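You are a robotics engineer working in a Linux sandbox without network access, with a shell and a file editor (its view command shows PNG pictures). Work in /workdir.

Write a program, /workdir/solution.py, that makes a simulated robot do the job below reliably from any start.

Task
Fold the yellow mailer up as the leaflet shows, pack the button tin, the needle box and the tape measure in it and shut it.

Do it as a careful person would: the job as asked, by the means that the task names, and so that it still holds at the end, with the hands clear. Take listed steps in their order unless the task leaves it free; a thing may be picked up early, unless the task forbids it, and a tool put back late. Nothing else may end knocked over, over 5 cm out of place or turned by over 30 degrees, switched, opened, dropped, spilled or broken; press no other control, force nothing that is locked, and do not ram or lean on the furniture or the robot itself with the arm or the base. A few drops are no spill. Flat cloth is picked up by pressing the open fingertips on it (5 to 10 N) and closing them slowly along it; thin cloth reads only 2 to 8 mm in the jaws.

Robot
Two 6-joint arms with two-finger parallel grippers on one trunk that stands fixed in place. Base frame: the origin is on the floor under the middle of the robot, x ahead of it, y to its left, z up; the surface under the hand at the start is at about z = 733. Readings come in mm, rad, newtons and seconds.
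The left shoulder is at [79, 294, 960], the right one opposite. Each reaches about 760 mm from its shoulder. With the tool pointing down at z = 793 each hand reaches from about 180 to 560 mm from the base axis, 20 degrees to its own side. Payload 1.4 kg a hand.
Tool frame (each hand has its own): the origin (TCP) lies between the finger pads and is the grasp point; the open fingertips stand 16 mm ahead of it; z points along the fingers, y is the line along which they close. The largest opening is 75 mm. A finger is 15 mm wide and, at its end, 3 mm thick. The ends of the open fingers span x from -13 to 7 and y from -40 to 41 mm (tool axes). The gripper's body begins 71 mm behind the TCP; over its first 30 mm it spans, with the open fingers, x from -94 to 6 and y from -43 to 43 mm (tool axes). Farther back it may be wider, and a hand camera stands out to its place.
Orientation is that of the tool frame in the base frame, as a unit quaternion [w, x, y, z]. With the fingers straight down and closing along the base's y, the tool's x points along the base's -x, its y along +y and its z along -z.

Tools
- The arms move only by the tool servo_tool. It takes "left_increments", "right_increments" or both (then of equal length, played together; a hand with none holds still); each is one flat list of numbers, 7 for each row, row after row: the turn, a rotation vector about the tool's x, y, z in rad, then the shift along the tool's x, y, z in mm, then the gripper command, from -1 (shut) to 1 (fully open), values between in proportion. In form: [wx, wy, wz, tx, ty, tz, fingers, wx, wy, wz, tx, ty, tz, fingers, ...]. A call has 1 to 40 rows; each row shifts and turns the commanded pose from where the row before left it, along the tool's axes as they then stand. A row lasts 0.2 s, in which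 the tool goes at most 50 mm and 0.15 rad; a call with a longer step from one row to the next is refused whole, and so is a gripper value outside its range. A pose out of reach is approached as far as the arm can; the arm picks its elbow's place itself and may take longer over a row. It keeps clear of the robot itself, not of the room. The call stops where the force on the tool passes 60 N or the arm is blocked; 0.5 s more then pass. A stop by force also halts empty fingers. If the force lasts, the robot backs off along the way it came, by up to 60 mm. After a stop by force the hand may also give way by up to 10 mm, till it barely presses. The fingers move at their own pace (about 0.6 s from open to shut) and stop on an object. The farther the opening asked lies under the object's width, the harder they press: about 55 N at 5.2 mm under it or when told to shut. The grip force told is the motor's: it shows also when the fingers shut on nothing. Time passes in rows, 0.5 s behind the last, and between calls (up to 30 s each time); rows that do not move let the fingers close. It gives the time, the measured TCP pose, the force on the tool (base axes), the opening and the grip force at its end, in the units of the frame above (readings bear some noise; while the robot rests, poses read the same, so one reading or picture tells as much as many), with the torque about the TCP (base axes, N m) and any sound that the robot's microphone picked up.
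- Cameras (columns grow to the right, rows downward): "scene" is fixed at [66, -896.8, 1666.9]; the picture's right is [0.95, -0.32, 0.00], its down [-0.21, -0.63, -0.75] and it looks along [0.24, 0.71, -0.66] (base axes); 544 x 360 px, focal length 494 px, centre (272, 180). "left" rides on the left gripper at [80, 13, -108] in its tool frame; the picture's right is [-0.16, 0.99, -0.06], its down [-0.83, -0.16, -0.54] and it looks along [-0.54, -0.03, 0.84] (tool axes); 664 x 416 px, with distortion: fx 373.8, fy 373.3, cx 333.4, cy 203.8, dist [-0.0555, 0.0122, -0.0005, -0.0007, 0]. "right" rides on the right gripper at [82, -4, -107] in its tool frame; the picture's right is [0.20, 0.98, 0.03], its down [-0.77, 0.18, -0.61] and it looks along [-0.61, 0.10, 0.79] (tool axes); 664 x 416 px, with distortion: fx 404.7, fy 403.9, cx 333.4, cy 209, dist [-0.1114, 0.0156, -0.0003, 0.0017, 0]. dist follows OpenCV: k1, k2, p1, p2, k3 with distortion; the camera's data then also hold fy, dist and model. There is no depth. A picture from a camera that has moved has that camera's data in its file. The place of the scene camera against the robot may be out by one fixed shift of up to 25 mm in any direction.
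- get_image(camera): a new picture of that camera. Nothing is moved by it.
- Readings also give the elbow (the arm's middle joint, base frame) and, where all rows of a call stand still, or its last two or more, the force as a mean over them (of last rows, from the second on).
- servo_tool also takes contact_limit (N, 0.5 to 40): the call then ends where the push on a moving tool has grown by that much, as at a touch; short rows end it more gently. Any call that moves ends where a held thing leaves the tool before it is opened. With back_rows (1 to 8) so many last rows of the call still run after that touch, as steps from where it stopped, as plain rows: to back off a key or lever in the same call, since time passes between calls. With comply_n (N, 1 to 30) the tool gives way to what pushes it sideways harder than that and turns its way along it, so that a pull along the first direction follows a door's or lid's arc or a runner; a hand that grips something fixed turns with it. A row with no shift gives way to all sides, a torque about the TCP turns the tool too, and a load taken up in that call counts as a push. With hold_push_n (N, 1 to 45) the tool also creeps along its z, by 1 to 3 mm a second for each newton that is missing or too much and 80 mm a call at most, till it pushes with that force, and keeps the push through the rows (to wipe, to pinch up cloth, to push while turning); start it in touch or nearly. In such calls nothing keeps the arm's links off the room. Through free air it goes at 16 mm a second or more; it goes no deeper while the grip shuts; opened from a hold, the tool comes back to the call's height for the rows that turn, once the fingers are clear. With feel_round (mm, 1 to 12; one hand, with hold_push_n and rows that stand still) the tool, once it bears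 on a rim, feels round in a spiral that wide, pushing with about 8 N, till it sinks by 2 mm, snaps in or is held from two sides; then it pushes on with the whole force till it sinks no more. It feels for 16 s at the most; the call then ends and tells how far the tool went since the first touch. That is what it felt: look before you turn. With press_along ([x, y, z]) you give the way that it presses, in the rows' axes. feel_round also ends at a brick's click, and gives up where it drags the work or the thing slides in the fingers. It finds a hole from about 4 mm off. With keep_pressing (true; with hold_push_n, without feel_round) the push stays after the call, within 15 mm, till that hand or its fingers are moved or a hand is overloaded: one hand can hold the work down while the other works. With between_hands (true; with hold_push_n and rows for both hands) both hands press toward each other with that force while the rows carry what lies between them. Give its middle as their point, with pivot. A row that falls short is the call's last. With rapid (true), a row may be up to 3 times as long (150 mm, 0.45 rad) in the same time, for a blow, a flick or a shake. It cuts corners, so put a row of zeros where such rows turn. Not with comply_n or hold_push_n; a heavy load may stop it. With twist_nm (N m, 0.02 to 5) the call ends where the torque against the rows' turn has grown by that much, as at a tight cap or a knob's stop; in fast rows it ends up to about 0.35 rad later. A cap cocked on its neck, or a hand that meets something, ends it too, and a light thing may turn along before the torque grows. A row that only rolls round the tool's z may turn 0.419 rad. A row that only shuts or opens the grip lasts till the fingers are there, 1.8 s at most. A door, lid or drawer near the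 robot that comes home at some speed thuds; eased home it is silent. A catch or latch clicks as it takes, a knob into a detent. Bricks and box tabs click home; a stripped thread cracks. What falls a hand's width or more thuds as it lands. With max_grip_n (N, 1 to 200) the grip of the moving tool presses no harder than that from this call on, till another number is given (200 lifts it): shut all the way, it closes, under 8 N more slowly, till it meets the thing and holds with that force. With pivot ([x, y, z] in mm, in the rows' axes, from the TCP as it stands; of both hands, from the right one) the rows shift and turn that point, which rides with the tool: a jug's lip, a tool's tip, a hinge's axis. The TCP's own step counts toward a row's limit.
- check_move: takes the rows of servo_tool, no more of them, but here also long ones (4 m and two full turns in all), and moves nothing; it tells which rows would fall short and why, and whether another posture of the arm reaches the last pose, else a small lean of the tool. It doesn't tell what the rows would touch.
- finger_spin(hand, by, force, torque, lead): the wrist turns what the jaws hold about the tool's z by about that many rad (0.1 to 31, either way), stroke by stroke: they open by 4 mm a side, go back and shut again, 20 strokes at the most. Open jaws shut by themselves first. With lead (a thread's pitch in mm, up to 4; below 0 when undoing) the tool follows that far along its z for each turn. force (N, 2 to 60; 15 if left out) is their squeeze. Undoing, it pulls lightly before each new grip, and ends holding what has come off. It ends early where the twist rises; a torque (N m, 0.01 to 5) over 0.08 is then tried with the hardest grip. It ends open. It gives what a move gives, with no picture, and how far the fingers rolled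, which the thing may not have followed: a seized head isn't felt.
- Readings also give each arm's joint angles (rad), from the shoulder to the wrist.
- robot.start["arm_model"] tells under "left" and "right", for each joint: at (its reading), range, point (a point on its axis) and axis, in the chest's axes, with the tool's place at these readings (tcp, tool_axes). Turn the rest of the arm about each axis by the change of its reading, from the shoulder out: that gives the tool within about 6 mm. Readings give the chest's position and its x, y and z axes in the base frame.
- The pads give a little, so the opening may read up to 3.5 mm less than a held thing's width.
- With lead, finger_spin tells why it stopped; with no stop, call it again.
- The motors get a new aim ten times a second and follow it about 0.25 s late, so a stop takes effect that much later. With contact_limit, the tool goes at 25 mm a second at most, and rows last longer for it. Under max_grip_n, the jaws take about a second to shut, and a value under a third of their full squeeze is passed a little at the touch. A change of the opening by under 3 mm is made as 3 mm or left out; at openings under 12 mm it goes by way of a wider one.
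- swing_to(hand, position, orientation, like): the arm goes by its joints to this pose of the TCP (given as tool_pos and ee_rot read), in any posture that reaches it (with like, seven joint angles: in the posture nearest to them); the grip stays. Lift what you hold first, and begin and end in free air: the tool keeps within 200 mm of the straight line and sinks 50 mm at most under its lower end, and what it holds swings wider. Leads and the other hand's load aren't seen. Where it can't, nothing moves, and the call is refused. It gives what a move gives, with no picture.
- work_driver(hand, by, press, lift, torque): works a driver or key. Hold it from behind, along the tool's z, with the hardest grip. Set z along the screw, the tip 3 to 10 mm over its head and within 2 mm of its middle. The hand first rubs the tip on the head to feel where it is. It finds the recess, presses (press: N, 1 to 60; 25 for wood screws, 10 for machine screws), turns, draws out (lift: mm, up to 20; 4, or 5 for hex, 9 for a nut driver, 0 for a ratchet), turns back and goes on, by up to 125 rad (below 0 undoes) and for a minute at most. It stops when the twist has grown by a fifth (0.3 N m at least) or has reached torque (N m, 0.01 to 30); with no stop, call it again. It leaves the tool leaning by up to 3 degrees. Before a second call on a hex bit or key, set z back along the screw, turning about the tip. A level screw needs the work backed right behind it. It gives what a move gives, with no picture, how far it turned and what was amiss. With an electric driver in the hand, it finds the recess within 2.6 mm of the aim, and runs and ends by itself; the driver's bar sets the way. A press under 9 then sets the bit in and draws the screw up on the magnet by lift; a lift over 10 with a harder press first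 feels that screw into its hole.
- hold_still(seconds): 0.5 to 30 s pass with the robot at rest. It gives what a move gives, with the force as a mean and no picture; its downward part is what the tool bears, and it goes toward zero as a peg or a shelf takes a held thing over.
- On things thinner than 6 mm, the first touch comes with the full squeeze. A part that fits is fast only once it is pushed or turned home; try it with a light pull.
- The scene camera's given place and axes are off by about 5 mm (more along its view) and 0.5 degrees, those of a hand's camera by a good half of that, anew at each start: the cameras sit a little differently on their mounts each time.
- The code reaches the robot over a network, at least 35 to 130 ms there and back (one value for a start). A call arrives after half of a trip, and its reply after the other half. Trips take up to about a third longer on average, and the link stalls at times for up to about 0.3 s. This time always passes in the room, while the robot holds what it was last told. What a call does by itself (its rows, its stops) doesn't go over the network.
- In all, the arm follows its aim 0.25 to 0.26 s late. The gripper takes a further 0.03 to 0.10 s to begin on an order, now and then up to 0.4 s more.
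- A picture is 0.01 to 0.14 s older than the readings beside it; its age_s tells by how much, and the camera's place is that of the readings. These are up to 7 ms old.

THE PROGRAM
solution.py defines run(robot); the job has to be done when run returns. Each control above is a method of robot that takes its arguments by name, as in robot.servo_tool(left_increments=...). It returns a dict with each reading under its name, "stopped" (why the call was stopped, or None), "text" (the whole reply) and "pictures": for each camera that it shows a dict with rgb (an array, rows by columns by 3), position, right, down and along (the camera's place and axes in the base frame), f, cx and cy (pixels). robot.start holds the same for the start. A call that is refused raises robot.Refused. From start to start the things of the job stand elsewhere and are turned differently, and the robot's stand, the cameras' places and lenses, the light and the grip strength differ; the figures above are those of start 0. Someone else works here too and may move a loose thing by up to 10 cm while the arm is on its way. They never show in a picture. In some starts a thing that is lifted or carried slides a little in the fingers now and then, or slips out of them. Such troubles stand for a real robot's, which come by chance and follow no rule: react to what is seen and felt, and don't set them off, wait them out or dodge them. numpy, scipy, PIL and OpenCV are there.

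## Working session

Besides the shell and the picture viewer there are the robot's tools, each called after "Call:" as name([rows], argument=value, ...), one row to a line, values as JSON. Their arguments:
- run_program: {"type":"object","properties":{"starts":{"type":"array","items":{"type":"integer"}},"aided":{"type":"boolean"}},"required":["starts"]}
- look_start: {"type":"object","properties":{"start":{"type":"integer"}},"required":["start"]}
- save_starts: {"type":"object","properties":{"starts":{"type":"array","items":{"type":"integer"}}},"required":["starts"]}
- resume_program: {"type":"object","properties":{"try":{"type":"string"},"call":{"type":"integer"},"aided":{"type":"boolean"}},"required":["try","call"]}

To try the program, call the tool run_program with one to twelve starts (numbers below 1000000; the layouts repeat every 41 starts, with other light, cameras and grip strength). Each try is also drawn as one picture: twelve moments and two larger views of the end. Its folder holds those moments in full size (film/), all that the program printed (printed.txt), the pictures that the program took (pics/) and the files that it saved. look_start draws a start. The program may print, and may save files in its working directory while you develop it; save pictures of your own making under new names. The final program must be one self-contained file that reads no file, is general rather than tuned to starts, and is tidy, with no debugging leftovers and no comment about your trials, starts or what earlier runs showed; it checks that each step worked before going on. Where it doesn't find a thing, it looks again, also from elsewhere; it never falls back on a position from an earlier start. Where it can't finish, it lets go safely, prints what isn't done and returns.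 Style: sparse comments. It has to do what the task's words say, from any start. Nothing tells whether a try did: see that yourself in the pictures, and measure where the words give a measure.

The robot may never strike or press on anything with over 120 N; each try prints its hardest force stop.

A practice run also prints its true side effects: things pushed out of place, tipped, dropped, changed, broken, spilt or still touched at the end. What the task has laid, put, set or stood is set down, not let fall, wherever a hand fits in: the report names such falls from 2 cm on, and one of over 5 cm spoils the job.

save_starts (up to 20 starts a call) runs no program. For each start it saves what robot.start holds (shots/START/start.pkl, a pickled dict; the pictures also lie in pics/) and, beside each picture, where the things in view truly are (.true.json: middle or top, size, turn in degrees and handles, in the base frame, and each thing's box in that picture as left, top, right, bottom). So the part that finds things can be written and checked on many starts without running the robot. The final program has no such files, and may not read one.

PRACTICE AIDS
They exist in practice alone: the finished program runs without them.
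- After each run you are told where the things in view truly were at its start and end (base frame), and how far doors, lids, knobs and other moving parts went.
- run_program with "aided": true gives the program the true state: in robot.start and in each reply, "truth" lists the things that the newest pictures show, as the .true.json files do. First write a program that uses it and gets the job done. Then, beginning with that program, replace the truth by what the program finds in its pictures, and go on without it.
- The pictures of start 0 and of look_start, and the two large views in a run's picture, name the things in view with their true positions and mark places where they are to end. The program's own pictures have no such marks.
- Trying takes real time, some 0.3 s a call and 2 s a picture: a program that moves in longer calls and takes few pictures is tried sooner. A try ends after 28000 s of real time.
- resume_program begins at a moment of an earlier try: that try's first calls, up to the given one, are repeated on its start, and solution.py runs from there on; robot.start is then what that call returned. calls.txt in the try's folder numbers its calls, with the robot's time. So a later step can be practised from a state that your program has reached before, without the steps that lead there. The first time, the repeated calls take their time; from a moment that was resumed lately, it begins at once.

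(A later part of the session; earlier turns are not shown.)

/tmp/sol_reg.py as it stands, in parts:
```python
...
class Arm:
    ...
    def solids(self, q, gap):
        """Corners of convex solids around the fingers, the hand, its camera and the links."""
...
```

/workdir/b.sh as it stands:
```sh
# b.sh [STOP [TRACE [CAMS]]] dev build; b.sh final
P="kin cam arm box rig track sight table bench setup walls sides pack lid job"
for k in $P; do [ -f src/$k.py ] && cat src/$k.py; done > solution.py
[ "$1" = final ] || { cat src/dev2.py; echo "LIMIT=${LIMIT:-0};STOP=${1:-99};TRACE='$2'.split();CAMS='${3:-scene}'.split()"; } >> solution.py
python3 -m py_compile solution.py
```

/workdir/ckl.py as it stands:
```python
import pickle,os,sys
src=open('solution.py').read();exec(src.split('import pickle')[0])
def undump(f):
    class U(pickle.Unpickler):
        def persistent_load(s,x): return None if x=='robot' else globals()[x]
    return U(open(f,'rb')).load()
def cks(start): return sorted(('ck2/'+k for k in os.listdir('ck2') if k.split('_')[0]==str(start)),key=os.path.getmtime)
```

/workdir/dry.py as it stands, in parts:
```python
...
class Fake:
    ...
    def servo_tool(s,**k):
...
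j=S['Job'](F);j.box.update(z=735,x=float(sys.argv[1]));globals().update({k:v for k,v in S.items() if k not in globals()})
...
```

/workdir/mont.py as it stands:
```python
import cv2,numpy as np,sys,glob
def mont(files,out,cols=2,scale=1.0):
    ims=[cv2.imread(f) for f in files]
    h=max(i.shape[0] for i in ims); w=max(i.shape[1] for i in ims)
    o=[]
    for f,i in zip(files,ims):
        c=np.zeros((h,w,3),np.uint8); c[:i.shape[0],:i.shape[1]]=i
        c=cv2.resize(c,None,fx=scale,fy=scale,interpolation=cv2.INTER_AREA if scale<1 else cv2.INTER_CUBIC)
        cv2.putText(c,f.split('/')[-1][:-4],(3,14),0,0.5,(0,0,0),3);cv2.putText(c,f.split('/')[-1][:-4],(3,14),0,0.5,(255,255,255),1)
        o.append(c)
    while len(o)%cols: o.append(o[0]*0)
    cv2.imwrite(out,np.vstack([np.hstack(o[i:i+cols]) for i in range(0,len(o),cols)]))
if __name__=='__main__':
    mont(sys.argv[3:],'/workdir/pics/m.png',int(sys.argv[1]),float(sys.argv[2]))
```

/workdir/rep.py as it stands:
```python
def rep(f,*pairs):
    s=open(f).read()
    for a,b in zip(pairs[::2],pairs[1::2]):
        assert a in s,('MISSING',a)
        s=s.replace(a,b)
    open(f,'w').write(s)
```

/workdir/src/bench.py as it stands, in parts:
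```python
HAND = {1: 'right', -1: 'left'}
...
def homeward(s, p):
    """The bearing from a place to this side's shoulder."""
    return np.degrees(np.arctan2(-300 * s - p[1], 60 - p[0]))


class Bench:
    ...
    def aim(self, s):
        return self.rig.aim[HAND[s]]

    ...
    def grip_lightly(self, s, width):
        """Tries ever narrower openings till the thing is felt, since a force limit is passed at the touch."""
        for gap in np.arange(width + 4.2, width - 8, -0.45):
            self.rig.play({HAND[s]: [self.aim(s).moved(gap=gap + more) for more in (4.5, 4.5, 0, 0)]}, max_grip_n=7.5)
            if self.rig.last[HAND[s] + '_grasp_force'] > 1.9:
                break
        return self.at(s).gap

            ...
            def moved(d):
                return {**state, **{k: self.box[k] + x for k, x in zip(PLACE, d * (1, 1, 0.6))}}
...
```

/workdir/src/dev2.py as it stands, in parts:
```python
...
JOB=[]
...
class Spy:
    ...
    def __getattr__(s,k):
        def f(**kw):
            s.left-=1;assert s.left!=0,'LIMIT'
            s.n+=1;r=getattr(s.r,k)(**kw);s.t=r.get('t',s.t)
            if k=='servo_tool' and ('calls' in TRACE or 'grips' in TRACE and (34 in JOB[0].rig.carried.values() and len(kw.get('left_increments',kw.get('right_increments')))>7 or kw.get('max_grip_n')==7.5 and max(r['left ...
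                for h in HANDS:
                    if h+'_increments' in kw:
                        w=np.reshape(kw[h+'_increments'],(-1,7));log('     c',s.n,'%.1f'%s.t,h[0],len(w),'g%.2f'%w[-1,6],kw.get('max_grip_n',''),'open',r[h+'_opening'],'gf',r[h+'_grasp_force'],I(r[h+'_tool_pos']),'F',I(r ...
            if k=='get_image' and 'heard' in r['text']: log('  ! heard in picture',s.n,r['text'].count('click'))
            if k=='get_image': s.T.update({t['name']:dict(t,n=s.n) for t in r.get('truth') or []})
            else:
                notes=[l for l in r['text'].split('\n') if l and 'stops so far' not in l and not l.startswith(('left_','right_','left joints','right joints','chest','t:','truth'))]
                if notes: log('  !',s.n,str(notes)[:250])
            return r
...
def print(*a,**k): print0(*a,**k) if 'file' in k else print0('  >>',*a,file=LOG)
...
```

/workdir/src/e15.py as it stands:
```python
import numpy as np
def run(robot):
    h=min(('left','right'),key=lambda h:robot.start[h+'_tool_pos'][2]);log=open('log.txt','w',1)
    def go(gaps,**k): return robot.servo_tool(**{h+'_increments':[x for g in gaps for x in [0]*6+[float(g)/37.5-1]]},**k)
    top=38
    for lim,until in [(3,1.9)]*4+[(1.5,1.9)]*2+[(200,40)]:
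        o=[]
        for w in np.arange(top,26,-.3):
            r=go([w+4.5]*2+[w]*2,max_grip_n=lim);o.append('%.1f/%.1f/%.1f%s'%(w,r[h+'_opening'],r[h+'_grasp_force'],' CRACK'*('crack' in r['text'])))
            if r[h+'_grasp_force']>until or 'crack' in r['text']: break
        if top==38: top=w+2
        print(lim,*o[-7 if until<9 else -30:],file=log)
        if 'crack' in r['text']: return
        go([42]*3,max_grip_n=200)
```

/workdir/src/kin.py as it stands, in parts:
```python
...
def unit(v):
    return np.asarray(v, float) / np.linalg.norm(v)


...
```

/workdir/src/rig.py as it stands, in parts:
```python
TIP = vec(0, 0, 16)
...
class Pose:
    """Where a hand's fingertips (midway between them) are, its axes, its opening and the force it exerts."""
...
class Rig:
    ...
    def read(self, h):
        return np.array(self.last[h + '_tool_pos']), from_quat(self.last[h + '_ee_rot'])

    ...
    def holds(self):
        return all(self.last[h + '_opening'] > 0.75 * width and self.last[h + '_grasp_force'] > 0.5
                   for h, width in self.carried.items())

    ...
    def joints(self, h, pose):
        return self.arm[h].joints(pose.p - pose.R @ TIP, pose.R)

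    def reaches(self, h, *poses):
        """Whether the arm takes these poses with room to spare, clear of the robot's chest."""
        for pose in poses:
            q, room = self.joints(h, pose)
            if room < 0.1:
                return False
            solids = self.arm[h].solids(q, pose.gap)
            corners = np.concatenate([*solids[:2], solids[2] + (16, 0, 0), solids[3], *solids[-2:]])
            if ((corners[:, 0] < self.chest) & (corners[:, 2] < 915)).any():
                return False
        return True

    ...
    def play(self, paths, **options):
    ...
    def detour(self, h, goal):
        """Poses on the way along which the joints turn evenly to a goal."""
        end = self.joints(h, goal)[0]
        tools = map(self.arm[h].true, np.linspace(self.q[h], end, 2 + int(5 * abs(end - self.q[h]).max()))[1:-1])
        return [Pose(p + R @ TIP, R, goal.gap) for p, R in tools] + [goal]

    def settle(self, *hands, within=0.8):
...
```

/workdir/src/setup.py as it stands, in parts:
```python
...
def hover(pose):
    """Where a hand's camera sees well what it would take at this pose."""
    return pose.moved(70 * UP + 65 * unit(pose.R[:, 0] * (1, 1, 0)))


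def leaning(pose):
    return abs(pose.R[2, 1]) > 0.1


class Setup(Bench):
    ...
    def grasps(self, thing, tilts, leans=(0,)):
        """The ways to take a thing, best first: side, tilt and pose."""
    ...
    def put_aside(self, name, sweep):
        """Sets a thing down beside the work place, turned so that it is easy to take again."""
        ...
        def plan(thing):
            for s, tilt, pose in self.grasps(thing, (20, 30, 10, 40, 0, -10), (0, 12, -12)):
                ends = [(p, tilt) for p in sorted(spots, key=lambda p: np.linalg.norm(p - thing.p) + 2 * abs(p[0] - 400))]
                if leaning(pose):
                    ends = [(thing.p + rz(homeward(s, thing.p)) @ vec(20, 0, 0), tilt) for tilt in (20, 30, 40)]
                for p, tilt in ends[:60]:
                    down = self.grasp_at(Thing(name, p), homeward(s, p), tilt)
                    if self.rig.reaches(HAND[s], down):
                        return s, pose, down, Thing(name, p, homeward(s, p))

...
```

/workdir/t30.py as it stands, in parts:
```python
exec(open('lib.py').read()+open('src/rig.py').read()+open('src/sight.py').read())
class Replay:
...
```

```bash
cd /workdir && grep -v "^right\|^chest\|joint" runs/133_start16/log.txt | cut -c1-400; python3 -c "
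from mont import mont;import glob
mont(sorted(glob.glob('runs/133_start16/pics/*left.png'))[-4:],'pics/m.png',2,1)"
```

```text
[{'name': 'needle box', 'centre': [410.0, 357.0, 735.0], 'size': [78.0, 33.0, 19.0], 'yaw': -144.0, 'tilt': 0, 'foot_top_z': [725.0, 744.0]}]
[{'name': 'needle box', 'centre': [410.0, 357.0, 735.0], 'size': [78.0, 33.0, 19.0], 'yaw': -144.0, 'tilt': 0, 'foot_top_z': [725.0, 744.0]}]
33.5/34.0/0.0 33.0/33.0/0.1 32.5/32.5/2.4 32.0/30.6/4.5 31.5/31.6/0.9 31.0/31.1/2.2 30.5/30.8/3.5 30.0/30.6/4.4 29.5/30.4/4.8 29.0/26.9/6.9 CRACK
t: 89.0
left_tool_pos: [418.6, 365.0, 757.0]
left_ee_rot: [0.177, -0.327, 0.927, 0.045]
left_force: [-0.7, 0.8, 0.8]
left_mean force: [0.92, 0.0, 0.39]
left_wrist_torque: [-0.02, 0.03, 0.0]
left_opening: 21.4
left_grasp_force: 9.8
left_elbow: [211.9, 325.9, 1186.8]
```

View /workdir/pics/m.png

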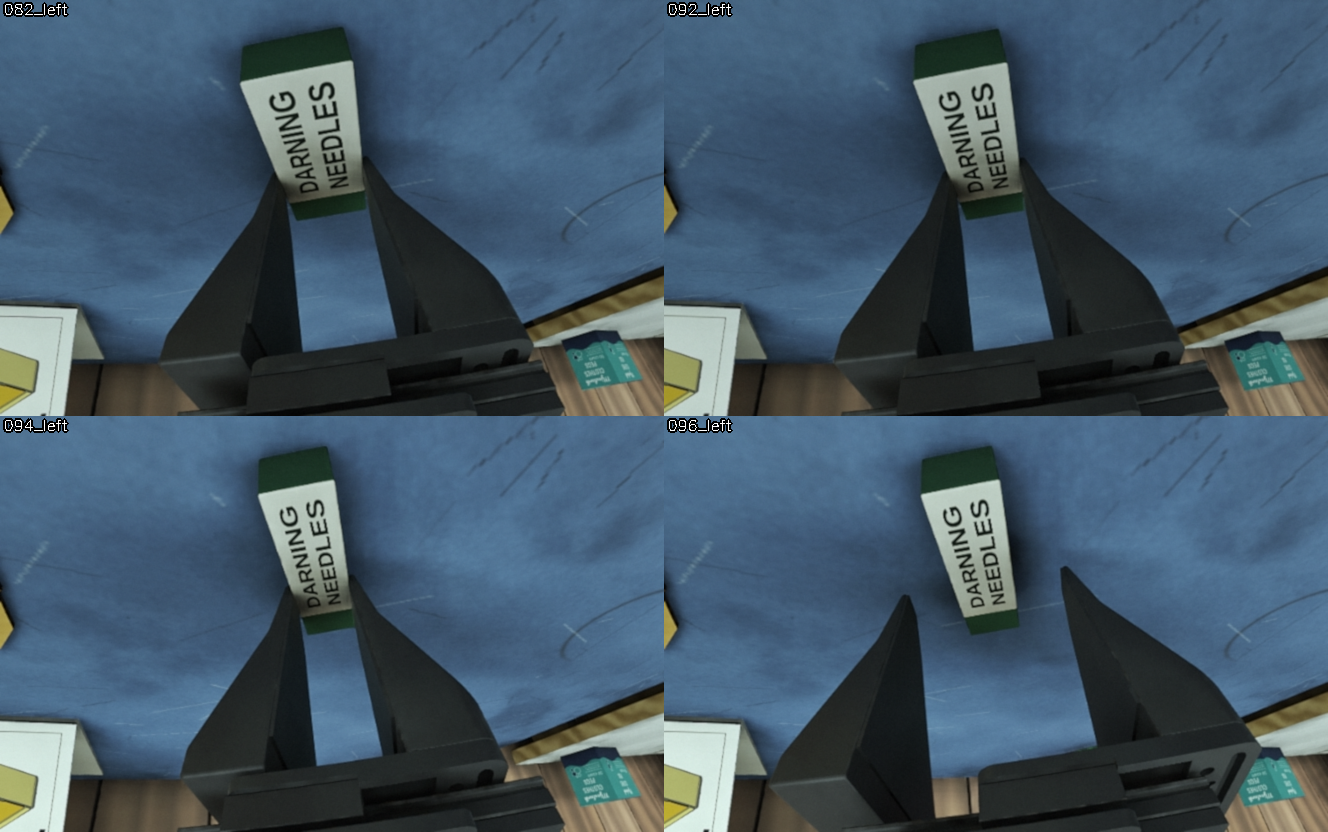

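```bash
cd /workdir && cat > solution.py <<'E'
import numpy as np
def run(robot):
    log=open('log.txt','w',1);H=('left','right')
    def go(gaps,**k): return robot.servo_tool(**{h+'_increments':[float(x) for g in gaps for x in [0]*6+[g/37.5-1]] for h in H},**k)
    go([50]*3,max_grip_n=200)
    for name,calls in [('2+2',[(4.5,4.5,0,0)]),('5+1',[(4.5,)*5+(0,)]),('1|1',[(4.5,),(0,)]),('far',[(10,10,10,0)]),('1|3',[(4.5,),(0,0,0)])]:
        o=[]
        for w in np.arange(52,40,-.3):
            for c in calls: r=go([w+x for x in c])
            o.append([r[h+'_opening']-w for h in H])
        for e in np.array(o).T: print(name,*['%d'%round(10*x) for x in e],file=log)
E
```

```text
(no output)
```

Call:
resume_program(try="119_start16", call=62)

```text
start 16: the program ran to its end; ended at 463 s after 281 calls; force stops 0; side effects: none; picture: runs/134_start16/film.png
truly, at the start (base frame, mm): yellow mailer middle [401.0, 119.0, 726.0], turned -173.0 degrees; button tin middle [295.0, -216.0, 737.0], turned 38.0 degrees; yellow mailer inside top [402.0, 115.0, 728.0], turned -173.0 degrees; needle box middle [409.0, 359.0, 735.0], turned -145.0 degrees; tape measure middle [287.0, 324.0, 734.0], turned 53.0 degrees; yellow mailer right back ear middle [292.0, 19.0, 726.0], turned to 0.0 degrees (shut 90.0, open 0.0); yellow mailer right lid wing middle [317.0, -66.0, 726.0], turned to 0.0 degrees (shut 90.0, open 0.0); yellow mailer right wall top middle [245.0, 99.0, 726.0], turned to 0.0 degrees (shut 90.0, open 0.0); yellow mailer right outer wall middle [276.0, 103.0, 726.0], turned to -0.0 degrees (shut 90.0, open 0.0); yellow mailer right inner wall middle [215.0, 95.0, 726.0], turned to 0.0 degrees (shut 90.0, open 0.0); yellow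 mailer back wall middle [412.0, 33.0, 726.0], turned to -0.0 degrees (shut 90.0, open 0.0); yellow mailer lid middle [423.0, -51.0, 726.0], turned to -0.0 degrees (shut 90.0, open 0.0); yellow mailer tuck flap middle [434.0, -132.0, 726.0], turned to -0.0 degrees (shut 90.0, open 0.0); yellow mailer right front ear middle [270.0, 188.0, 726.0], turned to -0.0 degrees (shut 90.0, open 0.0); yellow mailer front wall middle [390.0, 204.0, 726.0], turned to 0.0 degrees (shut 90.0, open 0.0); yellow mailer left lid wing middle [530.0, -39.0, 726.0], turned to 0.0 degrees (shut 90.0, open 0.0)
truly, at the end (base frame, mm): yellow mailer middle [401.0, 119.0, 726.0], turned -173.0 degrees; button tin middle [295.0, -216.0, 737.0], turned 38.0 degrees; yellow mailer inside top [402.0, 115.0, 728.0], turned -173.0 degrees; needle box middle [409.0, 359.0, 735.0], turned -145.0 degrees; tape measure middle [287.0, 324.0, 734.0], turned 53.0 degrees; yellow mailer front wall middle [390.0, 204.0, 726.0], turned to 0.0 degrees (shut 90.0, open 0.0); yellow mailer left front ear middle [510.0, 219.0, 726.0], turned to -0.0 degrees (shut 90.0, open 0.0); yellow mailer right front ear middle [270.0, 188.0, 726.0], turned to -0.0 degrees (shut 90.0, open 0.0); yellow mailer left outer wall middle [526.0, 135.0, 726.0], turned to -0.0 degrees (shut 90.0, open 0.0); yellow mailer right outer wall middle [276.0, 103.0, 726.0], turned to -0.0 degrees (shut 90.0, open 0.0); yellow mailer right wall top middle [245.0, 99.0, 726.0], turned to 0.0 degrees (shut 90.0, open 0.0); yellow mailer tuck flap middle [434.0, -132.0, 726.0], turned to -0.0 degrees (shut 90.0, open 0.0); yellow mailer back wall middle [412.0, 33.0, 726.0], turned to -0.0 degrees (shut 90.0, open 0.0); yellow mailer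 right inner wall middle [215.0, 95.0, 726.0], turned to 0.0 degrees (shut 90.0, open 0.0); yellow mailer left back ear middle [532.0, 50.0, 726.0], turned to 0.0 degrees (shut 90.0, open 0.0); yellow mailer right lid wing middle [317.0, -66.0, 726.0], turned to 0.0 degrees (shut 90.0, open 0.0)
truly, parts that move: yellow mailer right back ear turns from 90 (shut) to 0 (open) degrees: 0 at the start, 0 to 0 on the way, 0 at the end; yellow mailer right lid wing turns from 90 (shut) to 0 (open) degrees: 0 at the start, 0 to 0 on the way, 0 at the end; yellow mailer right wall top turns from 90 (shut) to 0 (open) degrees: 0 at the start, 0 to 0 on the way, 0 at the end; yellow mailer right outer wall turns from 90 (shut) to 0 (open) degrees: -0 at the start, -0 to -0 on the way, -0 at the end; yellow mailer right inner wall turns from 90 (shut) to 0 (open) degrees: 0 at the start, 0 to 0 on the way, 0 at the end; yellow mailer back wall turns from 90 (shut) to 0 (open) degrees: -0 at the start, -0 to -0 on the way, -0 at the end; yellow mailer lid turns from 90 (shut) to 0 (open) degrees: -0 at the start, -0 to -0 on the way, -0 at the end; yellow mailer tuck flap turns from 90 (shut) to 0 (open) degrees: -0 at the start, -0 to -0 on the way, -0 at the end
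```

```bash
cd /workdir && cat runs/134_start16/log.txt
```

```text
2+2 0 3 -4 -1 2 5 -2 1 4 -3 0 3 -5 -2 1 4 -3 0 3 -2 1 4 -3 0 3 6 -2 1 4 -3 0 3 -4 -1 2 5 -2 1 4 -3
2+2 0 3 -4 -1 2 -5 -2 1 4 -3 0 3 -5 -2 1 -6 -3 0 3 -2 1 4 -3 0 3 -5 -2 1 4 -3 0 3 -4 -1 2 -5 -2 1 4 -3
5+1 0 3 -4 -1 2 5 -2 1 4 -3 0 3 -5 -2 1 4 -3 0 3 -2 1 4 -3 0 3 6 -2 1 4 -3 0 3 -4 -1 2 5 -2 1 4 -3
5+1 0 3 -4 -1 2 -5 -2 1 4 -3 0 3 -5 -2 1 -6 -3 0 3 -2 1 4 -3 0 3 -5 -2 1 4 -3 0 3 -4 -1 2 -5 -2 1 4 -3
1|1 0 3 -4 -1 2 5 -2 1 4 -3 0 3 -5 -2 1 4 -3 0 3 -2 1 4 -3 0 3 6 -2 1 4 -3 0 3 -4 -1 2 5 -2 1 4 -3
1|1 0 3 -4 -1 2 -5 -2 1 4 -3 0 3 -5 -2 1 -6 -3 0 3 -2 1 4 -3 0 3 -5 -2 1 4 -3 0 3 -4 -1 2 -5 -2 1 4 -3
far 0 3 -4 -1 2 5 -2 1 4 -3 0 3 -5 -2 1 4 -3 0 3 -2 1 4 -3 0 3 6 -2 1 4 -3 0 3 -4 -1 2 5 -2 1 4 -3
far 0 3 -4 -1 2 -5 -2 1 4 -3 0 3 -5 -2 1 -6 -3 0 3 -2 1 4 -3 0 3 -5 -2 1 4 -3 0 3 -4 -1 2 -5 -2 1 4 -3
1|3 0 3 -4 -1 2 5 -2 1 4 -3 0 3 -5 -2 1 4 -3 0 3 -2 1 4 -3 0 3 6 -2 1 4 -3 0 3 -4 -1 2 5 -2 1 4 -3
1|3 0 3 -4 -1 2 -5 -2 1 4 -3 0 3 -5 -2 1 -6 -3 0 3 -2 1 4 -3 0 3 -5 -2 1 4 -3 0 3 -4 -1 2 -5 -2 1 4 -3
```

```bash
cd /workdir && sed -i 's/\[(3,1.9)\]\*4+\[(1.5,1.9)\]\*2+\[(200,40)\]/[(200,1.9)]*16/; s/\[w+4.5\]\*2+\[w\]\*2/[w+4.5]*2+[w]/; s/np.arange(top,26,-.3)/np.arange(top+np.random.rand()*.3,26,-.3)/; s/top=w+2/top=w+1.2/; s/-7 if/-4 if/' src/e15.py && cp src/e15.py solution.py
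```

```text
(no output)
```

Call:
resume_program(try="119_start16", call=62)

```text
start 16: the program ran to its end; ended at 239 s after 104 calls; force stops 0; side effects: mk needles broken; mk needles is still touched; picture: runs/135_start16/film.png
truly, at the start (base frame, mm): yellow mailer middle [401.0, 119.0, 726.0], turned -173.0 degrees; button tin middle [295.0, -216.0, 737.0], turned 38.0 degrees; yellow mailer inside top [402.0, 115.0, 728.0], turned -173.0 degrees; needle box middle [409.0, 359.0, 735.0], turned -145.0 degrees; tape measure middle [287.0, 324.0, 734.0], turned 53.0 degrees; yellow mailer right back ear middle [292.0, 19.0, 726.0], turned to 0.0 degrees (shut 90.0, open 0.0); yellow mailer right lid wing middle [317.0, -66.0, 726.0], turned to 0.0 degrees (shut 90.0, open 0.0); yellow mailer right wall top middle [245.0, 99.0, 726.0], turned to 0.0 degrees (shut 90.0, open 0.0); yellow mailer right outer wall middle [276.0, 103.0, 726.0], turned to -0.0 degrees (shut 90.0, open 0.0); yellow mailer right inner wall middle [215.0, 95.0, 726.0], turned to 0.0 degrees (shut 90.0, open 0.0); yellow mailer back wall middle [412.0, 33.0, 726.0], turned to -0.0 degrees (shut 90.0, open 0.0); yellow mailer lid middle [423.0, -51.0, 726.0], turned to -0.0 degrees (shut 90.0, open 0.0); yellow mailer tuck flap middle [434.0, -132.0, 726.0], turned to -0.0 degrees (shut 90.0, open 0.0); yellow mailer right front ear middle [270.0, 188.0, 726.0], turned to -0.0 degrees (shut 90.0, open 0.0); yellow mailer front wall middle [390.0, 204.0, 726.0], turned to 0.0 degrees (shut 90.0, open 0.0); yellow mailer left lid wing middle [530.0, -39.0, 726.0], turned to 0.0 degrees (shut 90.0, open 0.0)
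truly, at the end (base frame, mm): yellow mailer middle [401.0, 119.0, 726.0], turned -173.0 degrees; button tin middle [295.0, -216.0, 737.0], turned 38.0 degrees; yellow mailer inside top [402.0, 115.0, 728.0], turned -173.0 degrees; needle box middle [409.0, 358.0, 735.0], turned -144.0 degrees; tape measure middle [287.0, 324.0, 734.0], turned 53.0 degrees; yellow mailer front wall middle [390.0, 204.0, 726.0], turned to 0.0 degrees (shut 90.0, open 0.0); yellow mailer left front ear middle [510.0, 219.0, 726.0], turned to -0.0 degrees (shut 90.0, open 0.0); yellow mailer right front ear middle [270.0, 188.0, 726.0], turned to -0.0 degrees (shut 90.0, open 0.0); yellow mailer left outer wall middle [526.0, 135.0, 726.0], turned to -0.0 degrees (shut 90.0, open 0.0); yellow mailer right outer wall middle [276.0, 103.0, 726.0], turned to -0.0 degrees (shut 90.0, open 0.0); yellow mailer right wall top middle [245.0, 99.0, 726.0], turned to 0.0 degrees (shut 90.0, open 0.0); yellow mailer tuck flap middle [434.0, -132.0, 726.0], turned to -0.0 degrees (shut 90.0, open 0.0); yellow mailer back wall middle [412.0, 33.0, 726.0], turned to -0.0 degrees (shut 90.0, open 0.0); yellow mailer right inner wall middle [215.0, 95.0, 726.0], turned to 0.0 degrees (shut 90.0, open 0.0); yellow mailer left back ear middle [532.0, 50.0, 726.0], turned to 0.0 degrees (shut 90.0, open 0.0); yellow mailer right lid wing middle [317.0, -66.0, 726.0], turned to 0.0 degrees (shut 90.0, open 0.0)
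truly, parts that move: yellow mailer right back ear turns from 90 (shut) to 0 (open) degrees: 0 at the start, 0 to 0 on the way, 0 at the end; yellow mailer right lid wing turns from 90 (shut) to 0 (open) degrees: 0 at the start, 0 to 0 on the way, 0 at the end; yellow mailer right wall top turns from 90 (shut) to 0 (open) degrees: 0 at the start, 0 to 0 on the way, 0 at the end; yellow mailer right outer wall turns from 90 (shut) to 0 (open) degrees: -0 at the start, -0 to -0 on the way, -0 at the end; yellow mailer right inner wall turns from 90 (shut) to 0 (open) degrees: 0 at the start, 0 to 0 on the way, 0 at the end; yellow mailer back wall turns from 90 (shut) to 0 (open) degrees: -0 at the start, -0 to -0 on the way, -0 at the end; yellow mailer lid turns from 90 (shut) to 0 (open) degrees: -0 at the start, -0 to -0 on the way, -0 at the end; yellow mailer tuck flap turns from 90 (shut) to 0 (open) degrees: -0 at the start, -0 to -0 on the way, -0 at the end
```

```bash
cd /workdir && cat runs/135_start16/log.txt
```

```text
200 33.0/33.2/0.7 32.7/33.2/0.5 32.4/32.6/1.6 32.1/30.9/5.4
200 32.2/32.0/0.7 31.9/32.0/0.5 31.6/32.0/0.1 31.3/31.5/2.1
200 32.1/32.5/0.1 31.8/31.6/0.8 31.5/31.6/0.3 31.2/31.3/2.4
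200 31.9/32.1/0.1 31.6/31.5/1.4 31.3/31.6/1.2 31.0/31.3/3.0
200 32.0/32.1/0.0 31.7/31.5/0.9 31.4/31.6/0.9 31.1/31.1/2.9
200 31.8/32.1/0.0 31.5/31.5/1.1 31.2/31.6/1.0 30.9/31.1/2.9
200 32.4/32.1/0.0 32.1/32.1/0.1 31.8/32.1/0.1 31.5/31.5/2.0
200 32.1/32.5/0.2 31.8/31.6/1.3 31.5/31.6/0.8 31.2/29.8/5.6
200 30.9/30.9/0.3 30.6/30.9/1.0 30.3/30.4/1.9 30.0/28.7/5.7 CRACK
```

```bash
cd /workdir && python3 - <<'E'
from rep import rep
rep('src/bench.py',
"""        for gap in np.arange(width + 4.2, width - 8, -0.45):
            self.rig.play({HAND[s]: [self.aim(s).moved(gap=gap + more) for more in (4.5, 4.5, 0, 0)]}, max_grip_n=7.5)
            if self.rig.last[HAND[s] + '_grasp_force'] > 1.9:
                break
""",
"""        enough = 1.9
        for gap in np.arange(width + 4.2, width - 7, -0.3):
            self.rig.play({HAND[s]: [self.aim(s).moved(gap=gap + more) for more in (4.5, 4.5, 0)]}, max_grip_n=200)
            force = self.rig.last[HAND[s] + '_grasp_force']
            if force > enough:
                break
            # The first touch reads high, as it also shifts the thing.
            if force > 0.3:
                enough = 1.2
""")
rep('src/rig.py',"_grasp_force'] > 0.5","_grasp_force'] > 0.35")
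E
sh b.sh; cat sq.py; python3 - <<'E'
exec(open('ckl.py').read());j=undump(cks(57)[-1])[0]
np.set_printoptions(precision=2,suppress=True)
t=j.things['tape measure'];t.p=vec(238,265,725);print(j.table.front,j.rig.arm['left'].errors[21:27])
for chest in(166,176):
    j.rig.chest=chest
    for i,(s,tilt,pose) in zip(range(4),j.grasps(t,(20,30,10,40,0,-10),(0,12,-12))):
        h=hover(pose);q=j.rig.joints(HAND[s],h)[0];print(chest,s,tilt,np.degrees(np.arctan2(pose.R[1,0],pose.R[0,0])).round(),h.p,q,[int(c[c[:,2]<915,0].min(initial=999)) for c in j.rig.arm[HAND[s]].solids(q,75)],[int(c[c[:,2]<915,0].min(initial=999)) for c in Arm(HAND[s]).solids(q,75)])
E
```

```text
exec(open('ckl.py').read())
import json,glob,time
I=lambda v:'('+','.join('%d'%x for x in v)+')'
rng=np.random.default_rng(int(sys.argv[1]))
for n in map(int,sys.argv[2:]):
    T={}
    for f in glob.glob('shots/%d/pics/*.true.json'%n): T.update({t['name']:t for t in json.load(open(f))['things']})
    m=T['yellow mailer'];own=bool(cks(n));j=undump(cks(n if own else rng.choice([9,3,5]))[-1])[0];j.rig.chest=166
    j.box.update(dict.fromkeys(CREASES,0.0),x=m['centre'][0]+rng.normal(0,12),y=m['centre'][1]+rng.normal(0,12),yaw=m['yaw']+rng.normal(0,1))
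    if not own:
        far=swept(j.box,j.box)[:,0].max()+30;j.table.distance=np.maximum(0,max(far,625)-GRID[...,0]);j.table.front=min(260,max(180,swept(j.box,j.box)[:,0].min()-10))
    j.push=lambda p:None;j.withdraw=lambda s:None;print(n,end=':');t=time.time()
    for k in range(12):
        g=j.berth(397)
        if np.linalg.norm(origin(g)-origin(j.box))<9+k and abs(wrap(j.box['yaw']+90))<3+k/2: break
        try:
            if j.steer(j.route(g)[0]): print('S',end='')
            else: j.shove();print('p'+I([j.box[k] for k in PLACE]),end='')
        except Trouble as e: print(e,I([j.box[k] for k in PLACE]));break
        for k,d in zip(PLACE,(3,3,1.5)): j.box={**j.box,k:j.box[k]+rng.normal(0,d)}
    else: print('LOOP',end='')
    print(end=' ',flush=True)
164 [-0.7  -0.52  4.92 -0.12 -1.55  0.02]
166 -1 20 94.0 [233.61 329.85 801.  ] [-0.29 -0.08  2.58  0.7   1.22 -1.76] [268, 167, 160, 208, 79, 999, 999, 208] [276, 175, 167, 210, 79, 999, 999, 216]
166 -1 30 94.0 [233.69 328.6  801.  ] [-0.44  0.01  2.53  0.79  1.08 -1.95] [268, 166, 159, 207, 78, 999, 999, 206] [275, 173, 166, 209, 78, 999, 999, 214]
166 -1 10 94.0 [233.61 329.85 801.  ] [-0.11 -0.13  2.62  0.65  1.38 -1.57] [269, 167, 162, 210, 79, 999, 999, 209] [277, 176, 169, 213, 79, 999, 999, 218]
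166 -1 0 94.0 [233.61 329.85 801.  ] [ 0.06 -0.1   2.62  0.61  1.55 -1.39] [270, 168, 163, 999, 79, 999, 999, 211] [277, 176, 171, 999, 79, 999, 999, 220]
176 -1 20 98.0 [228.73 329.33 808.8 ] [-0.26  0.09  2.4   0.9   1.25 -1.72] [264, 177, 172, 221, 79, 999, 999, 230] [272, 185, 179, 223, 79, 999, 999, 264]
176 -1 20 83.0 [245.69 329.54 808.8 ] [-0.19  0.17  2.31  0.97  1.31 -1.91] [281, 197, 198, 271, 79, 999, 999, 247] [290, 206, 205, 274, 79, 999, 999, 256]
176 -1 10 96.0 [231.23 329.65 808.8 ] [-0.11  0.07  2.42  0.86  1.39 -1.56] [267, 181, 176, 229, 79, 999, 999, 234] [275, 189, 184, 231, 79, 999, 999, 243]
176 -1 10 81.0 [248.2 329.2 808.8] [-0.06  0.12  2.36  0.89  1.44 -1.77] [283, 189, 184, 278, 79, 999, 999, 245] [292, 200, 195, 280, 79, 999, 999, 254]
```

```bash
cd /workdir && cat src/pack.py && python3 - <<'E'
from rep import rep
rep('src/rig.py',
"""    def reaches(self, h, *poses):
""","""    def crowding(self, h, q, gap):
        \"\"\"How far the hand and forearm come into the space kept free before the robot's chest.\"\"\"
        solids = self.arm[h].solids(q, gap)
        corners = np.concatenate([*solids[:2], solids[2] + (16, 0, 0), solids[3], *solids[-2:]])
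        return np.max(self.chest - corners[corners[:, 2] < 915, 0], initial=0)

    def reaches(self, h, *poses):
""",
"""        \"\"\"Whether the arm takes these poses with room to spare, clear of the robot's chest.\"\"\"
""","",
"""            if room < 0.1:
                return False
            solids = self.arm[h].solids(q, pose.gap)
            corners = np.concatenate([*solids[:2], solids[2] + (16, 0, 0), solids[3], *solids[-2:]])
            if ((corners[:, 0] < self.chest) & (corners[:, 2] < 915)).any():
                return False
""","""            if room < 0.1 or self.crowding(h, q, pose.gap):
                return False
""",
"""        tools = map(self.arm[h].true, np.linspace(self.q[h], end, 2 + int(5 * abs(end - self.q[h]).max()))[1:-1])
        return [Pose(p + R @ TIP, R, goal.gap) for p, R in tools] + [goal]
""","""        way = np.linspace(self.q[h], end, 2 + int(5 * abs(end - self.q[h]).max()))[1:-1]
        return [Pose(p + R @ TIP + (self.crowding(h, q, goal.gap), 0, 0), R, goal.gap)
                for q, (p, R) in zip(way, map(self.arm[h].true, way))] + [goal]
""")
rep('src/setup.py',
"70 * UP + 65 * unit(","70 * UP + np.clip(65 - 190 * pose.R[2, 0], 0, 65) * unit(",
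"(20, 30, 10, 40, 0, -10), (0, 12, -12)","(20, 30, 10, 40, 0, -10, -20, -28), (0, 12, -12)",
"""                    ends = [(thing.p + rz(homeward(s, thing.p)) @ vec(20, 0, 0), tilt) for tilt in (20, 30, 40)]
""","""                    ends = [(thing.p + rz(homeward(s, thing.p)) @ vec(d, 0, 0), tilt)
                            for d, tilt in ((20, 20), (20, 30), (20, 40), (-30, -10), (-30, -20))]
""")
E
sh b.sh; python3 dry.py 397; python3 - <<'E'
exec(open('ckl.py').read());j=undump(cks(57)[-1])[0]
j.box['x']=2000
for t in j.things.values(): t.p=vec(2000,0,725)
out=[]
j.pick=lambda name,plan:out.append(plan(j.things[name])) or 1/0
for name,yaw in(('tape measure',0),('needle box',0),('needle box',50),('needle box',90),('needle box',130)):
  print(name,yaw,end=': ')
  for y in(0,150,300,450):
    for x in(195,210,225,240,260):
        t=j.things[name];t.p=vec(x,y,725);t.yaw=yaw
        try: j.put_aside(name,np.zeros((1,3)))
        except ZeroDivisionError: c=out[-1];print('-' if not c else 'L' if leaning(c[1]) else '%d'%round(np.degrees(np.arcsin(-c[1].R[2,0]))),end=' ',flush=True)
    print('|',end=' ')
  t.p=vec(2000,0,725);print()
E
```

```text
# Where each thing is set down in the tray, and how far it is then slid toward the middle.
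LAYOUT = {'button tin': (50, 19, 0), 'needle box': (-8, 2, 0), 'tape measure': (-57, 19, 10)}


class Pack(Sides):
    end = 1

    def stowing(self, thing):
        """How to take a thing so that the hand fits into the tray with it."""
        if self.inside(thing):
            return None
        x, y, slide = LAYOUT[thing.name]
        for s, tilt, pose in self.grasps(thing, (20, 30, 10) if thing.round else (30, 38, 20)):
            if thing.name == next(iter(LAYOUT)):
                self.end = s
            # The hand leans away from the upright lid, which would catch the wrist.
            axes, z = (rx(18) @ stance(0, 180, 20), 17) if thing.round else (stance(-90, 90, max(tilt, 30)), 9)
            k = s * self.end
            way = [self.pose(s, p, axes) for p in ((230, -15, 48), (165, -15, 48), (140, -12, 90), (k * x, y - 18, 90),
                                                   (k * x, y - 7, 45), (k * x, y, z), (k * (x + slide), y, z))]
            if self.rig.reaches(HAND[s], *way):
                return s, pose, way

    def inside(self, thing):
        return (abs((thing.p - origin(self.box)) @ rz(self.box['yaw']))[:2] < (85, 55)).all()

    def in_tray(self, name, views):
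        """Colours are dull in the tray's shade, so this looks for the thing's shape in what is not card."""
        masks = [(view.card == 0) & (view.smooth.max(2) > 30) for view in views]
        seen, share = fit_thing(views, masks, Thing(name, self.things[name].p + 3 * UP, self.box['yaw'] + 90))
        return share > 0.7 and self.inside(seen)

    def pack(self, name):
        for _ in range(5):
            views = self.centre_tray().views
            if np.linalg.norm(self.things[name].p - origin(self.box)) < 200:
                self.go({1: self.pose(1, (45, -18, 100), (0, 180, 5), 75)})
                if self.in_tray(name, views + self.views(1)):
                    return
                self.park(1)
            choice = self.pick(name, self.stowing)
            if choice:
                s, _, way = choice
                if self.deliver(s, name, way[:-2], way[-2:]):
                    self.loosen(s, self.at(s).gap + 7)
                    self.go({s: [pose.moved(gap=self.aim(s).gap) for pose in way[4:2:-1]]}, 70)
            elif not self.inside(self.things[name]):
                self.put_aside(name, swept(self.box, self.box))
        raise Trouble('the %s is not in the mailer' % name)
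<crease_back_ear> <crease_back_ear> <raise_back> <start_front> <raise_front> look_round {'cc': 34}; look_round {'cc': 29}; <sweep_front_ear> <sweep_front_ear> <fold_side> <fold_side> end ; 
tape measure 0: - -28 -20 20 20 | L -28 -20 20 20 | L -28 -20 10 20 | L -28 -20 20 20 | 
needle box 0: - -28 -20 -20 -10 | - -28 -20 -20 -10 | - -28 -20 -20 -10 | - -28 -20 -20 -10 | 
needle box 50: - -28 -20 30 20 | L -28 -20 -10 20 | L -28 -20 -10 0 | L -28 -20 -10 0 | 
needle box 90: - L 20 20 20 | - L 20 20 20 | - L 10 10 20 | - L 20 20 20 | 
needle box 130: - -28 -20 30 20 | L -28 -20 -10 0 | L -28 -20 -10 0 | L -28 -20 -10 10 | 
```

```bash
cd /workdir && python3 - <<'E'
from rep import rep
rep('src/dev2.py',"""(34 in JOB[0].rig.carried.values() and len(kw.get('left_increments',kw.get('right_increments')))>7 or kw.get('max_grip_n')==7.5 and max(r['left_grasp_force'],r['right_grasp_force'])>.4)""",
"""(34 in JOB[0].rig.carried.values() and len(kw.get('left_increments',kw.get('right_increments')))>7 or sys._getframe(3).f_code.co_name=='grip_lightly' and max(r['left_grasp_force'],r['right_grasp_force'])>.29)""")
E
cat > gr.sh <<'E'
for d in runs/$1_start*; do echo "${d#*start}: $(grep -E '^ +c ' $d/log.txt | awk '{for(i=1;i<=NF;i++){if($i=="open")o=$(i+1); if($i=="gf")g=$(i+1)}; printf "%s%s ", ($7=="200"?"*" o "/":""), g}' | cut -c1-220)"; done
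E
LIMIT=1500 sh b.sh 99 grips
```

```text
(no output)
```

Call:
run_program(starts=[48,53,57,16,27,83,87,90,93,97,100,106], aided=true)

```text
start 48: the program ran to its end; ended at 1498 s after 971 calls; force stops 0; side effects: none; picture: runs/136_start48/film.png
truly, at the start (base frame, mm): yellow mailer middle [553.0, -67.0, 728.0], turned 76.0 degrees; button tin middle [671.0, -401.0, 738.0], turned -22.0 degrees; yellow mailer inside top [549.0, -66.0, 729.0], turned 76.0 degrees; needle box middle [584.0, 292.0, 736.0], turned -95.0 degrees; tape measure middle [413.0, 263.0, 736.0], turned -35.0 degrees; yellow mailer right lid wing middle [411.0, 79.0, 728.0], turned to 0.0 degrees (shut 90.0, open 0.0); yellow mailer tuck flap middle [308.0, -5.0, 728.0], turned to -0.0 degrees (shut 90.0, open 0.0); yellow mailer lid middle [386.0, -25.0, 728.0], turned to -0.0 degrees (shut 90.0, open 0.0); yellow mailer right back ear middle [500.0, 71.0, 728.0], turned to 0.0 degrees (shut 90.0, open 0.0); yellow mailer back wall middle [469.0, -46.0, 728.0], turned to -0.0 degrees (shut 90.0, open 0.0); yellow mailer left lid wing middle [359.0, -128.0, 728.0], turned to 0.0 degrees (shut 90.0, open 0.0); yellow mailer right outer wall middle [584.0, 55.0, 728.0], turned to -0.0 degrees (shut 90.0, open 0.0); yellow mailer right wall top middle [591.0, 85.0, 728.0], turned to 0.0 degrees (shut 90.0, open 0.0); yellow mailer right inner wall middle [599.0, 115.0, 728.0], turned to 0.0 degrees (shut 90.0, open 0.0); yellow mailer left back ear middle [441.0, -163.0, 728.0], turned to 0.0 degrees (shut 90.0, open 0.0); yellow mailer left inner wall middle [507.0, -248.0, 728.0], turned to 0.0 degrees (shut 90.0, open 0.0)
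truly, at the end (base frame, mm): yellow mailer middle [377.0, -7.0, 728.0], turned -82.0 degrees; yellow mailer left wall top middle [364.0, 88.0, 783.0], turned to 93.6 degrees (shut 90.0, open 0.0); yellow mailer right wall top middle [389.0, -101.0, 783.0], turned to 92.9 degrees (shut 90.0, open 0.0); yellow mailer left outer wall middle [364.0, 91.0, 756.0], turned to 89.5 degrees (shut 90.0, open 0.0); yellow mailer left lid wing middle [365.0, 80.0, 760.0], turned to 88.9 degrees (shut 90.0, open 0.0); yellow mailer left inner wall middle [365.0, 84.0, 755.0], turned to 85.6 degrees (shut 90.0, open 0.0); yellow mailer right outer wall middle [390.0, -104.0, 756.0], turned to 89.5 degrees (shut 90.0, open 0.0); yellow mailer right lid wing middle [388.0, -93.0, 760.0], turned to 88.9 degrees (shut 90.0, open 0.0); yellow mailer right inner wall middle [389.0, -97.0, 756.0], turned to 86.3 degrees (shut 90.0, open 0.0); yellow mailer lid middle [377.0, -6.0, 781.0], turned to 91.1 degrees (shut 90.0, open 0.0); yellow mailer front wall middle [318.0, -14.0, 755.0], turned to 89.2 degrees (shut 90.0, open 0.0); yellow mailer tuck flap middle [321.0, -14.0, 754.0], turned to 88.5 degrees (shut 90.0, open 0.0); yellow mailer back wall middle [435.0, 1.0, 756.0], turned to 91.2 degrees (shut 90.0, open 0.0)
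truly, parts that move: yellow mailer right lid wing turns from 90 (shut) to 0 (open) degrees: 0 at the start, 0 to 150.6 on the way, 88.9 at the end; yellow mailer tuck flap turns from 90 (shut) to 0 (open) degrees: -0 at the start, -0 to 122 on the way, 88.5 at the end; yellow mailer lid turns from 90 (shut) to 0 (open) degrees: -0 at the start, -4.5 to 91.1 on the way, 91.1 at the end; yellow mailer right back ear turns from 90 (shut) to 0 (open) degrees: 0 at the start, 0 to 146.5 on the way, 89.5 at the end; yellow mailer back wall turns from 90 (shut) to 0 (open) degrees: -0 at the start, -0 to 91.4 on the way, 91.2 at the end; yellow mailer left lid wing turns from 90 (shut) to 0 (open) degrees: 0 at the start, -1.3 to 150.6 on the way, 88.9 at the end; yellow mailer right outer wall turns from 90 (shut) to 0 (open) degrees: -0 at the start, -0 to 90.5 on the way, 89.5 at the end; yellow mailer right wall top turns from 90 (shut) to 0 (open) degrees: 0 at the start, 0 to 99.6 on the way, 92.9 at the end

start 53: the program ran to its end; ended at 1474 s after 995 calls; force stops 0; side effects: none; picture: runs/136_start53/film.png
truly, at the start (base frame, mm): yellow mailer middle [499.0, 86.0, 732.0], turned 155.0 degrees; button tin middle [461.0, -224.0, 742.0], turned 86.0 degrees; yellow mailer inside top [497.0, 83.0, 734.0], turned 155.0 degrees; needle box middle [349.0, 367.0, 741.0], turned -175.0 degrees; tape measure middle [507.0, 291.0, 740.0], turned 138.0 degrees; yellow mailer right front ear middle [424.0, 214.0, 732.0], turned to -0.0 degrees (shut 90.0, open 0.0); yellow mailer right wall top middle [356.0, 152.0, 732.0], turned to 0.0 degrees (shut 90.0, open 0.0); yellow mailer right inner wall middle [329.0, 164.0, 732.0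], turned to 0.0 degrees (shut 90.0, open 0.0); yellow mailer right outer wall middle [384.0, 139.0, 732.0], turned to -0.0 degrees (shut 90.0, open 0.0); yellow mailer right lid wing middle [330.0, -26.0, 732.0], turned to 0.0 degrees (shut 90.0, open 0.0); yellow mailer front wall middle [535.0, 165.0, 732.0], turned to 0.0 degrees (shut 90.0, open 0.0); yellow mailer right back ear middle [354.0, 59.0, 732.0], turned to 0.0 degrees (shut 90.0, open 0.0); yellow mailer tuck flap middle [394.0, -143.0, 732.0], turned to -0.0 degrees (shut 90.0, open 0.0); yellow mailer lid middle [428.0, -70.0, 732.0], turned to -0.0 degrees (shut 90.0, open 0.0); yellow mailer back wall middle [463.0, 8.0, 732.0], turned to -0.0 degrees (shut 90.0, open 0.0); yellow mailer left lid wing middle [525.0, -115.0, 732.0], turned to 0.0 degrees (shut 90.0, open 0.0)
truly, at the end (base frame, mm): yellow mailer middle [423.0, 1.0, 732.0], turned -84.0 degrees; yellow mailer left wall top middle [412.0, 96.0, 787.0], turned to 93.6 degrees (shut 90.0, open 0.0); yellow mailer right wall top middle [434.0, -93.0, 787.0], turned to 88.6 degrees (shut 90.0, open 0.0); yellow mailer left outer wall middle [412.0, 99.0, 760.0], turned to 89.5 degrees (shut 90.0, open 0.0); yellow mailer left lid wing middle [413.0, 88.0, 765.0], turned to 89.4 degrees (shut 90.0, open 0.0); yellow mailer left inner wall middle [413.0, 92.0, 760.0], turned to 85.7 degrees (shut 90.0, open 0.0); yellow mailer right outer wall middle [434.0, -97.0, 760.0], turned to 89.5 degrees (shut 90.0, open 0.0); yellow mailer right lid wing middle [433.0, -85.0, 765.0], turned to 90.5 degrees (shut 90.0, open 0.0); yellow mailer right inner wall middle [433.0, -90.0, 760.0], turned to 90.6 degrees (shut 90.0, open 0.0); yellow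 mailer lid middle [424.0, 1.0, 785.0], turned to 91.4 degrees (shut 90.0, open 0.0); yellow mailer front wall middle [364.0, -5.0, 759.0], turned to 89.4 degrees (shut 90.0, open 0.0); yellow mailer tuck flap middle [367.0, -5.0, 758.0], turned to 88.1 degrees (shut 90.0, open 0.0); yellow mailer back wall middle [481.0, 8.0, 760.0], turned to 90.9 degrees (shut 90.0, open 0.0)
truly, parts that move: yellow mailer right front ear turns from 90 (shut) to 0 (open) degrees: -0 at the start, -29.4 to 145.5 on the way, 89.5 at the end; yellow mailer right wall top turns from 90 (shut) to 0 (open) degrees: 0 at the start, 0 to 93.1 on the way, 88.6 at the end; yellow mailer right inner wall turns from 90 (shut) to 0 (open) degrees: 0 at the start, 0 to 104.9 on the way, 90.6 at the end; yellow mailer right outer wall turns from 90 (shut) to 0 (open) degrees: -0 at the start, -0 to 90.5 on the way, 89.5 at the end; yellow mailer right lid wing turns from 90 (shut) to 0 (open) degrees: 0 at the start, 0 to 155.5 on the way, 90.5 at the end; yellow mailer front wall turns from 90 (shut) to 0 (open) degrees: 0 at the start, 0 to 147.2 on the way, 89.4 at the end; yellow mailer right back ear turns from 90 (shut) to 0 (open) degrees: 0 at the start, 0 to 151.1 on the way, 89.5 at the end; yellow mailer tuck flap turns from 90 (shut) to 0 (open) degrees: -0 at the start, -0.7 to 115.1 on the way, 88.1 at the end

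start 57: the program ran to its end; ended at 1387 s after 928 calls; force stops 0; side effects: none; picture: runs/136_start57/film.png
truly, at the start (base frame, mm): yellow mailer middle [401.0, 119.0, 726.0], turned -173.0 degrees; button tin middle [295.0, -216.0, 737.0], turned 38.0 degrees; yellow mailer inside top [402.0, 115.0, 728.0], turned -173.0 degrees; needle box middle [409.0, 359.0, 735.0], turned -145.0 degrees; tape measure middle [287.0, 324.0, 734.0], turned 53.0 degrees; yellow mailer right back ear middle [292.0, 19.0, 726.0], turned to 0.0 degrees (shut 90.0, open 0.0); yellow mailer right lid wing middle [317.0, -66.0, 726.0], turned to 0.0 degrees (shut 90.0, open 0.0); yellow mailer right wall top middle [245.0, 99.0, 726.0], turned to 0.0 degrees (shut 90.0, open 0.0); yellow mailer right outer wall middle [276.0, 103.0, 726.0], turned to -0.0 degrees (shut 90.0, open 0.0); yellow mailer right inner wall middle [215.0, 95.0, 726.0], turned to 0.0 degrees (shut 90.0, open 0.0); yellow mailer back wall middle [412.0, 33.0, 726.0], turned to -0.0 degrees (shut 90.0, open 0.0); yellow mailer lid middle [423.0, -51.0, 726.0], turned to -0.0 degrees (shut 90.0, open 0.0); yellow mailer tuck flap middle [434.0, -132.0, 726.0], turned to -0.0 degrees (shut 90.0, open 0.0); yellow mailer right front ear middle [270.0, 188.0, 726.0], turned to -0.0 degrees (shut 90.0, open 0.0); yellow mailer front wall middle [390.0, 204.0, 726.0], turned to 0.0 degrees (shut 90.0, open 0.0); yellow mailer left lid wing middle [530.0, -39.0, 726.0], turned to 0.0 degrees (shut 90.0, open 0.0)
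truly, at the end (base frame, mm): yellow mailer middle [420.0, 6.0, 726.0], turned -84.0 degrees; yellow mailer left wall top middle [411.0, 100.0, 781.0], turned to 93.8 degrees (shut 90.0, open 0.0); yellow mailer right wall top middle [429.0, -89.0, 781.0], turned to 92.6 degrees (shut 90.0, open 0.0); yellow mailer left outer wall middle [410.0, 104.0, 754.0], turned to 89.5 degrees (shut 90.0, open 0.0); yellow mailer left lid wing middle [411.0, 92.0, 759.0], turned to 88.9 degrees (shut 90.0, open 0.0); yellow mailer left inner wall middle [411.0, 96.0, 754.0], turned to 85.5 degrees (shut 90.0, open 0.0); yellow mailer right outer wall middle [430.0, -93.0, 754.0], turned to 89.5 degrees (shut 90.0, open 0.0); yellow mailer right lid wing middle [428.0, -81.0, 759.0], turned to 90.5 degrees (shut 90.0, open 0.0); yellow mailer right inner wall middle [429.0, -85.0, 754.0], turned to 86.6 degrees (shut 90.0, open 0.0); yellow mailer lid middle [420.0, 6.0, 779.0], turned to 91.0 degrees (shut 90.0, open 0.0); yellow mailer front wall middle [361.0, 0.0, 754.0], turned to 89.1 degrees (shut 90.0, open 0.0); yellow mailer tuck flap middle [364.0, 0.0, 753.0], turned to 88.5 degrees (shut 90.0, open 0.0); yellow mailer back wall middle [478.0, 11.0, 754.0], turned to 91.3 degrees (shut 90.0, open 0.0); leaflet middle [755.0, 65.0, 858.0], turned -85.0 degrees
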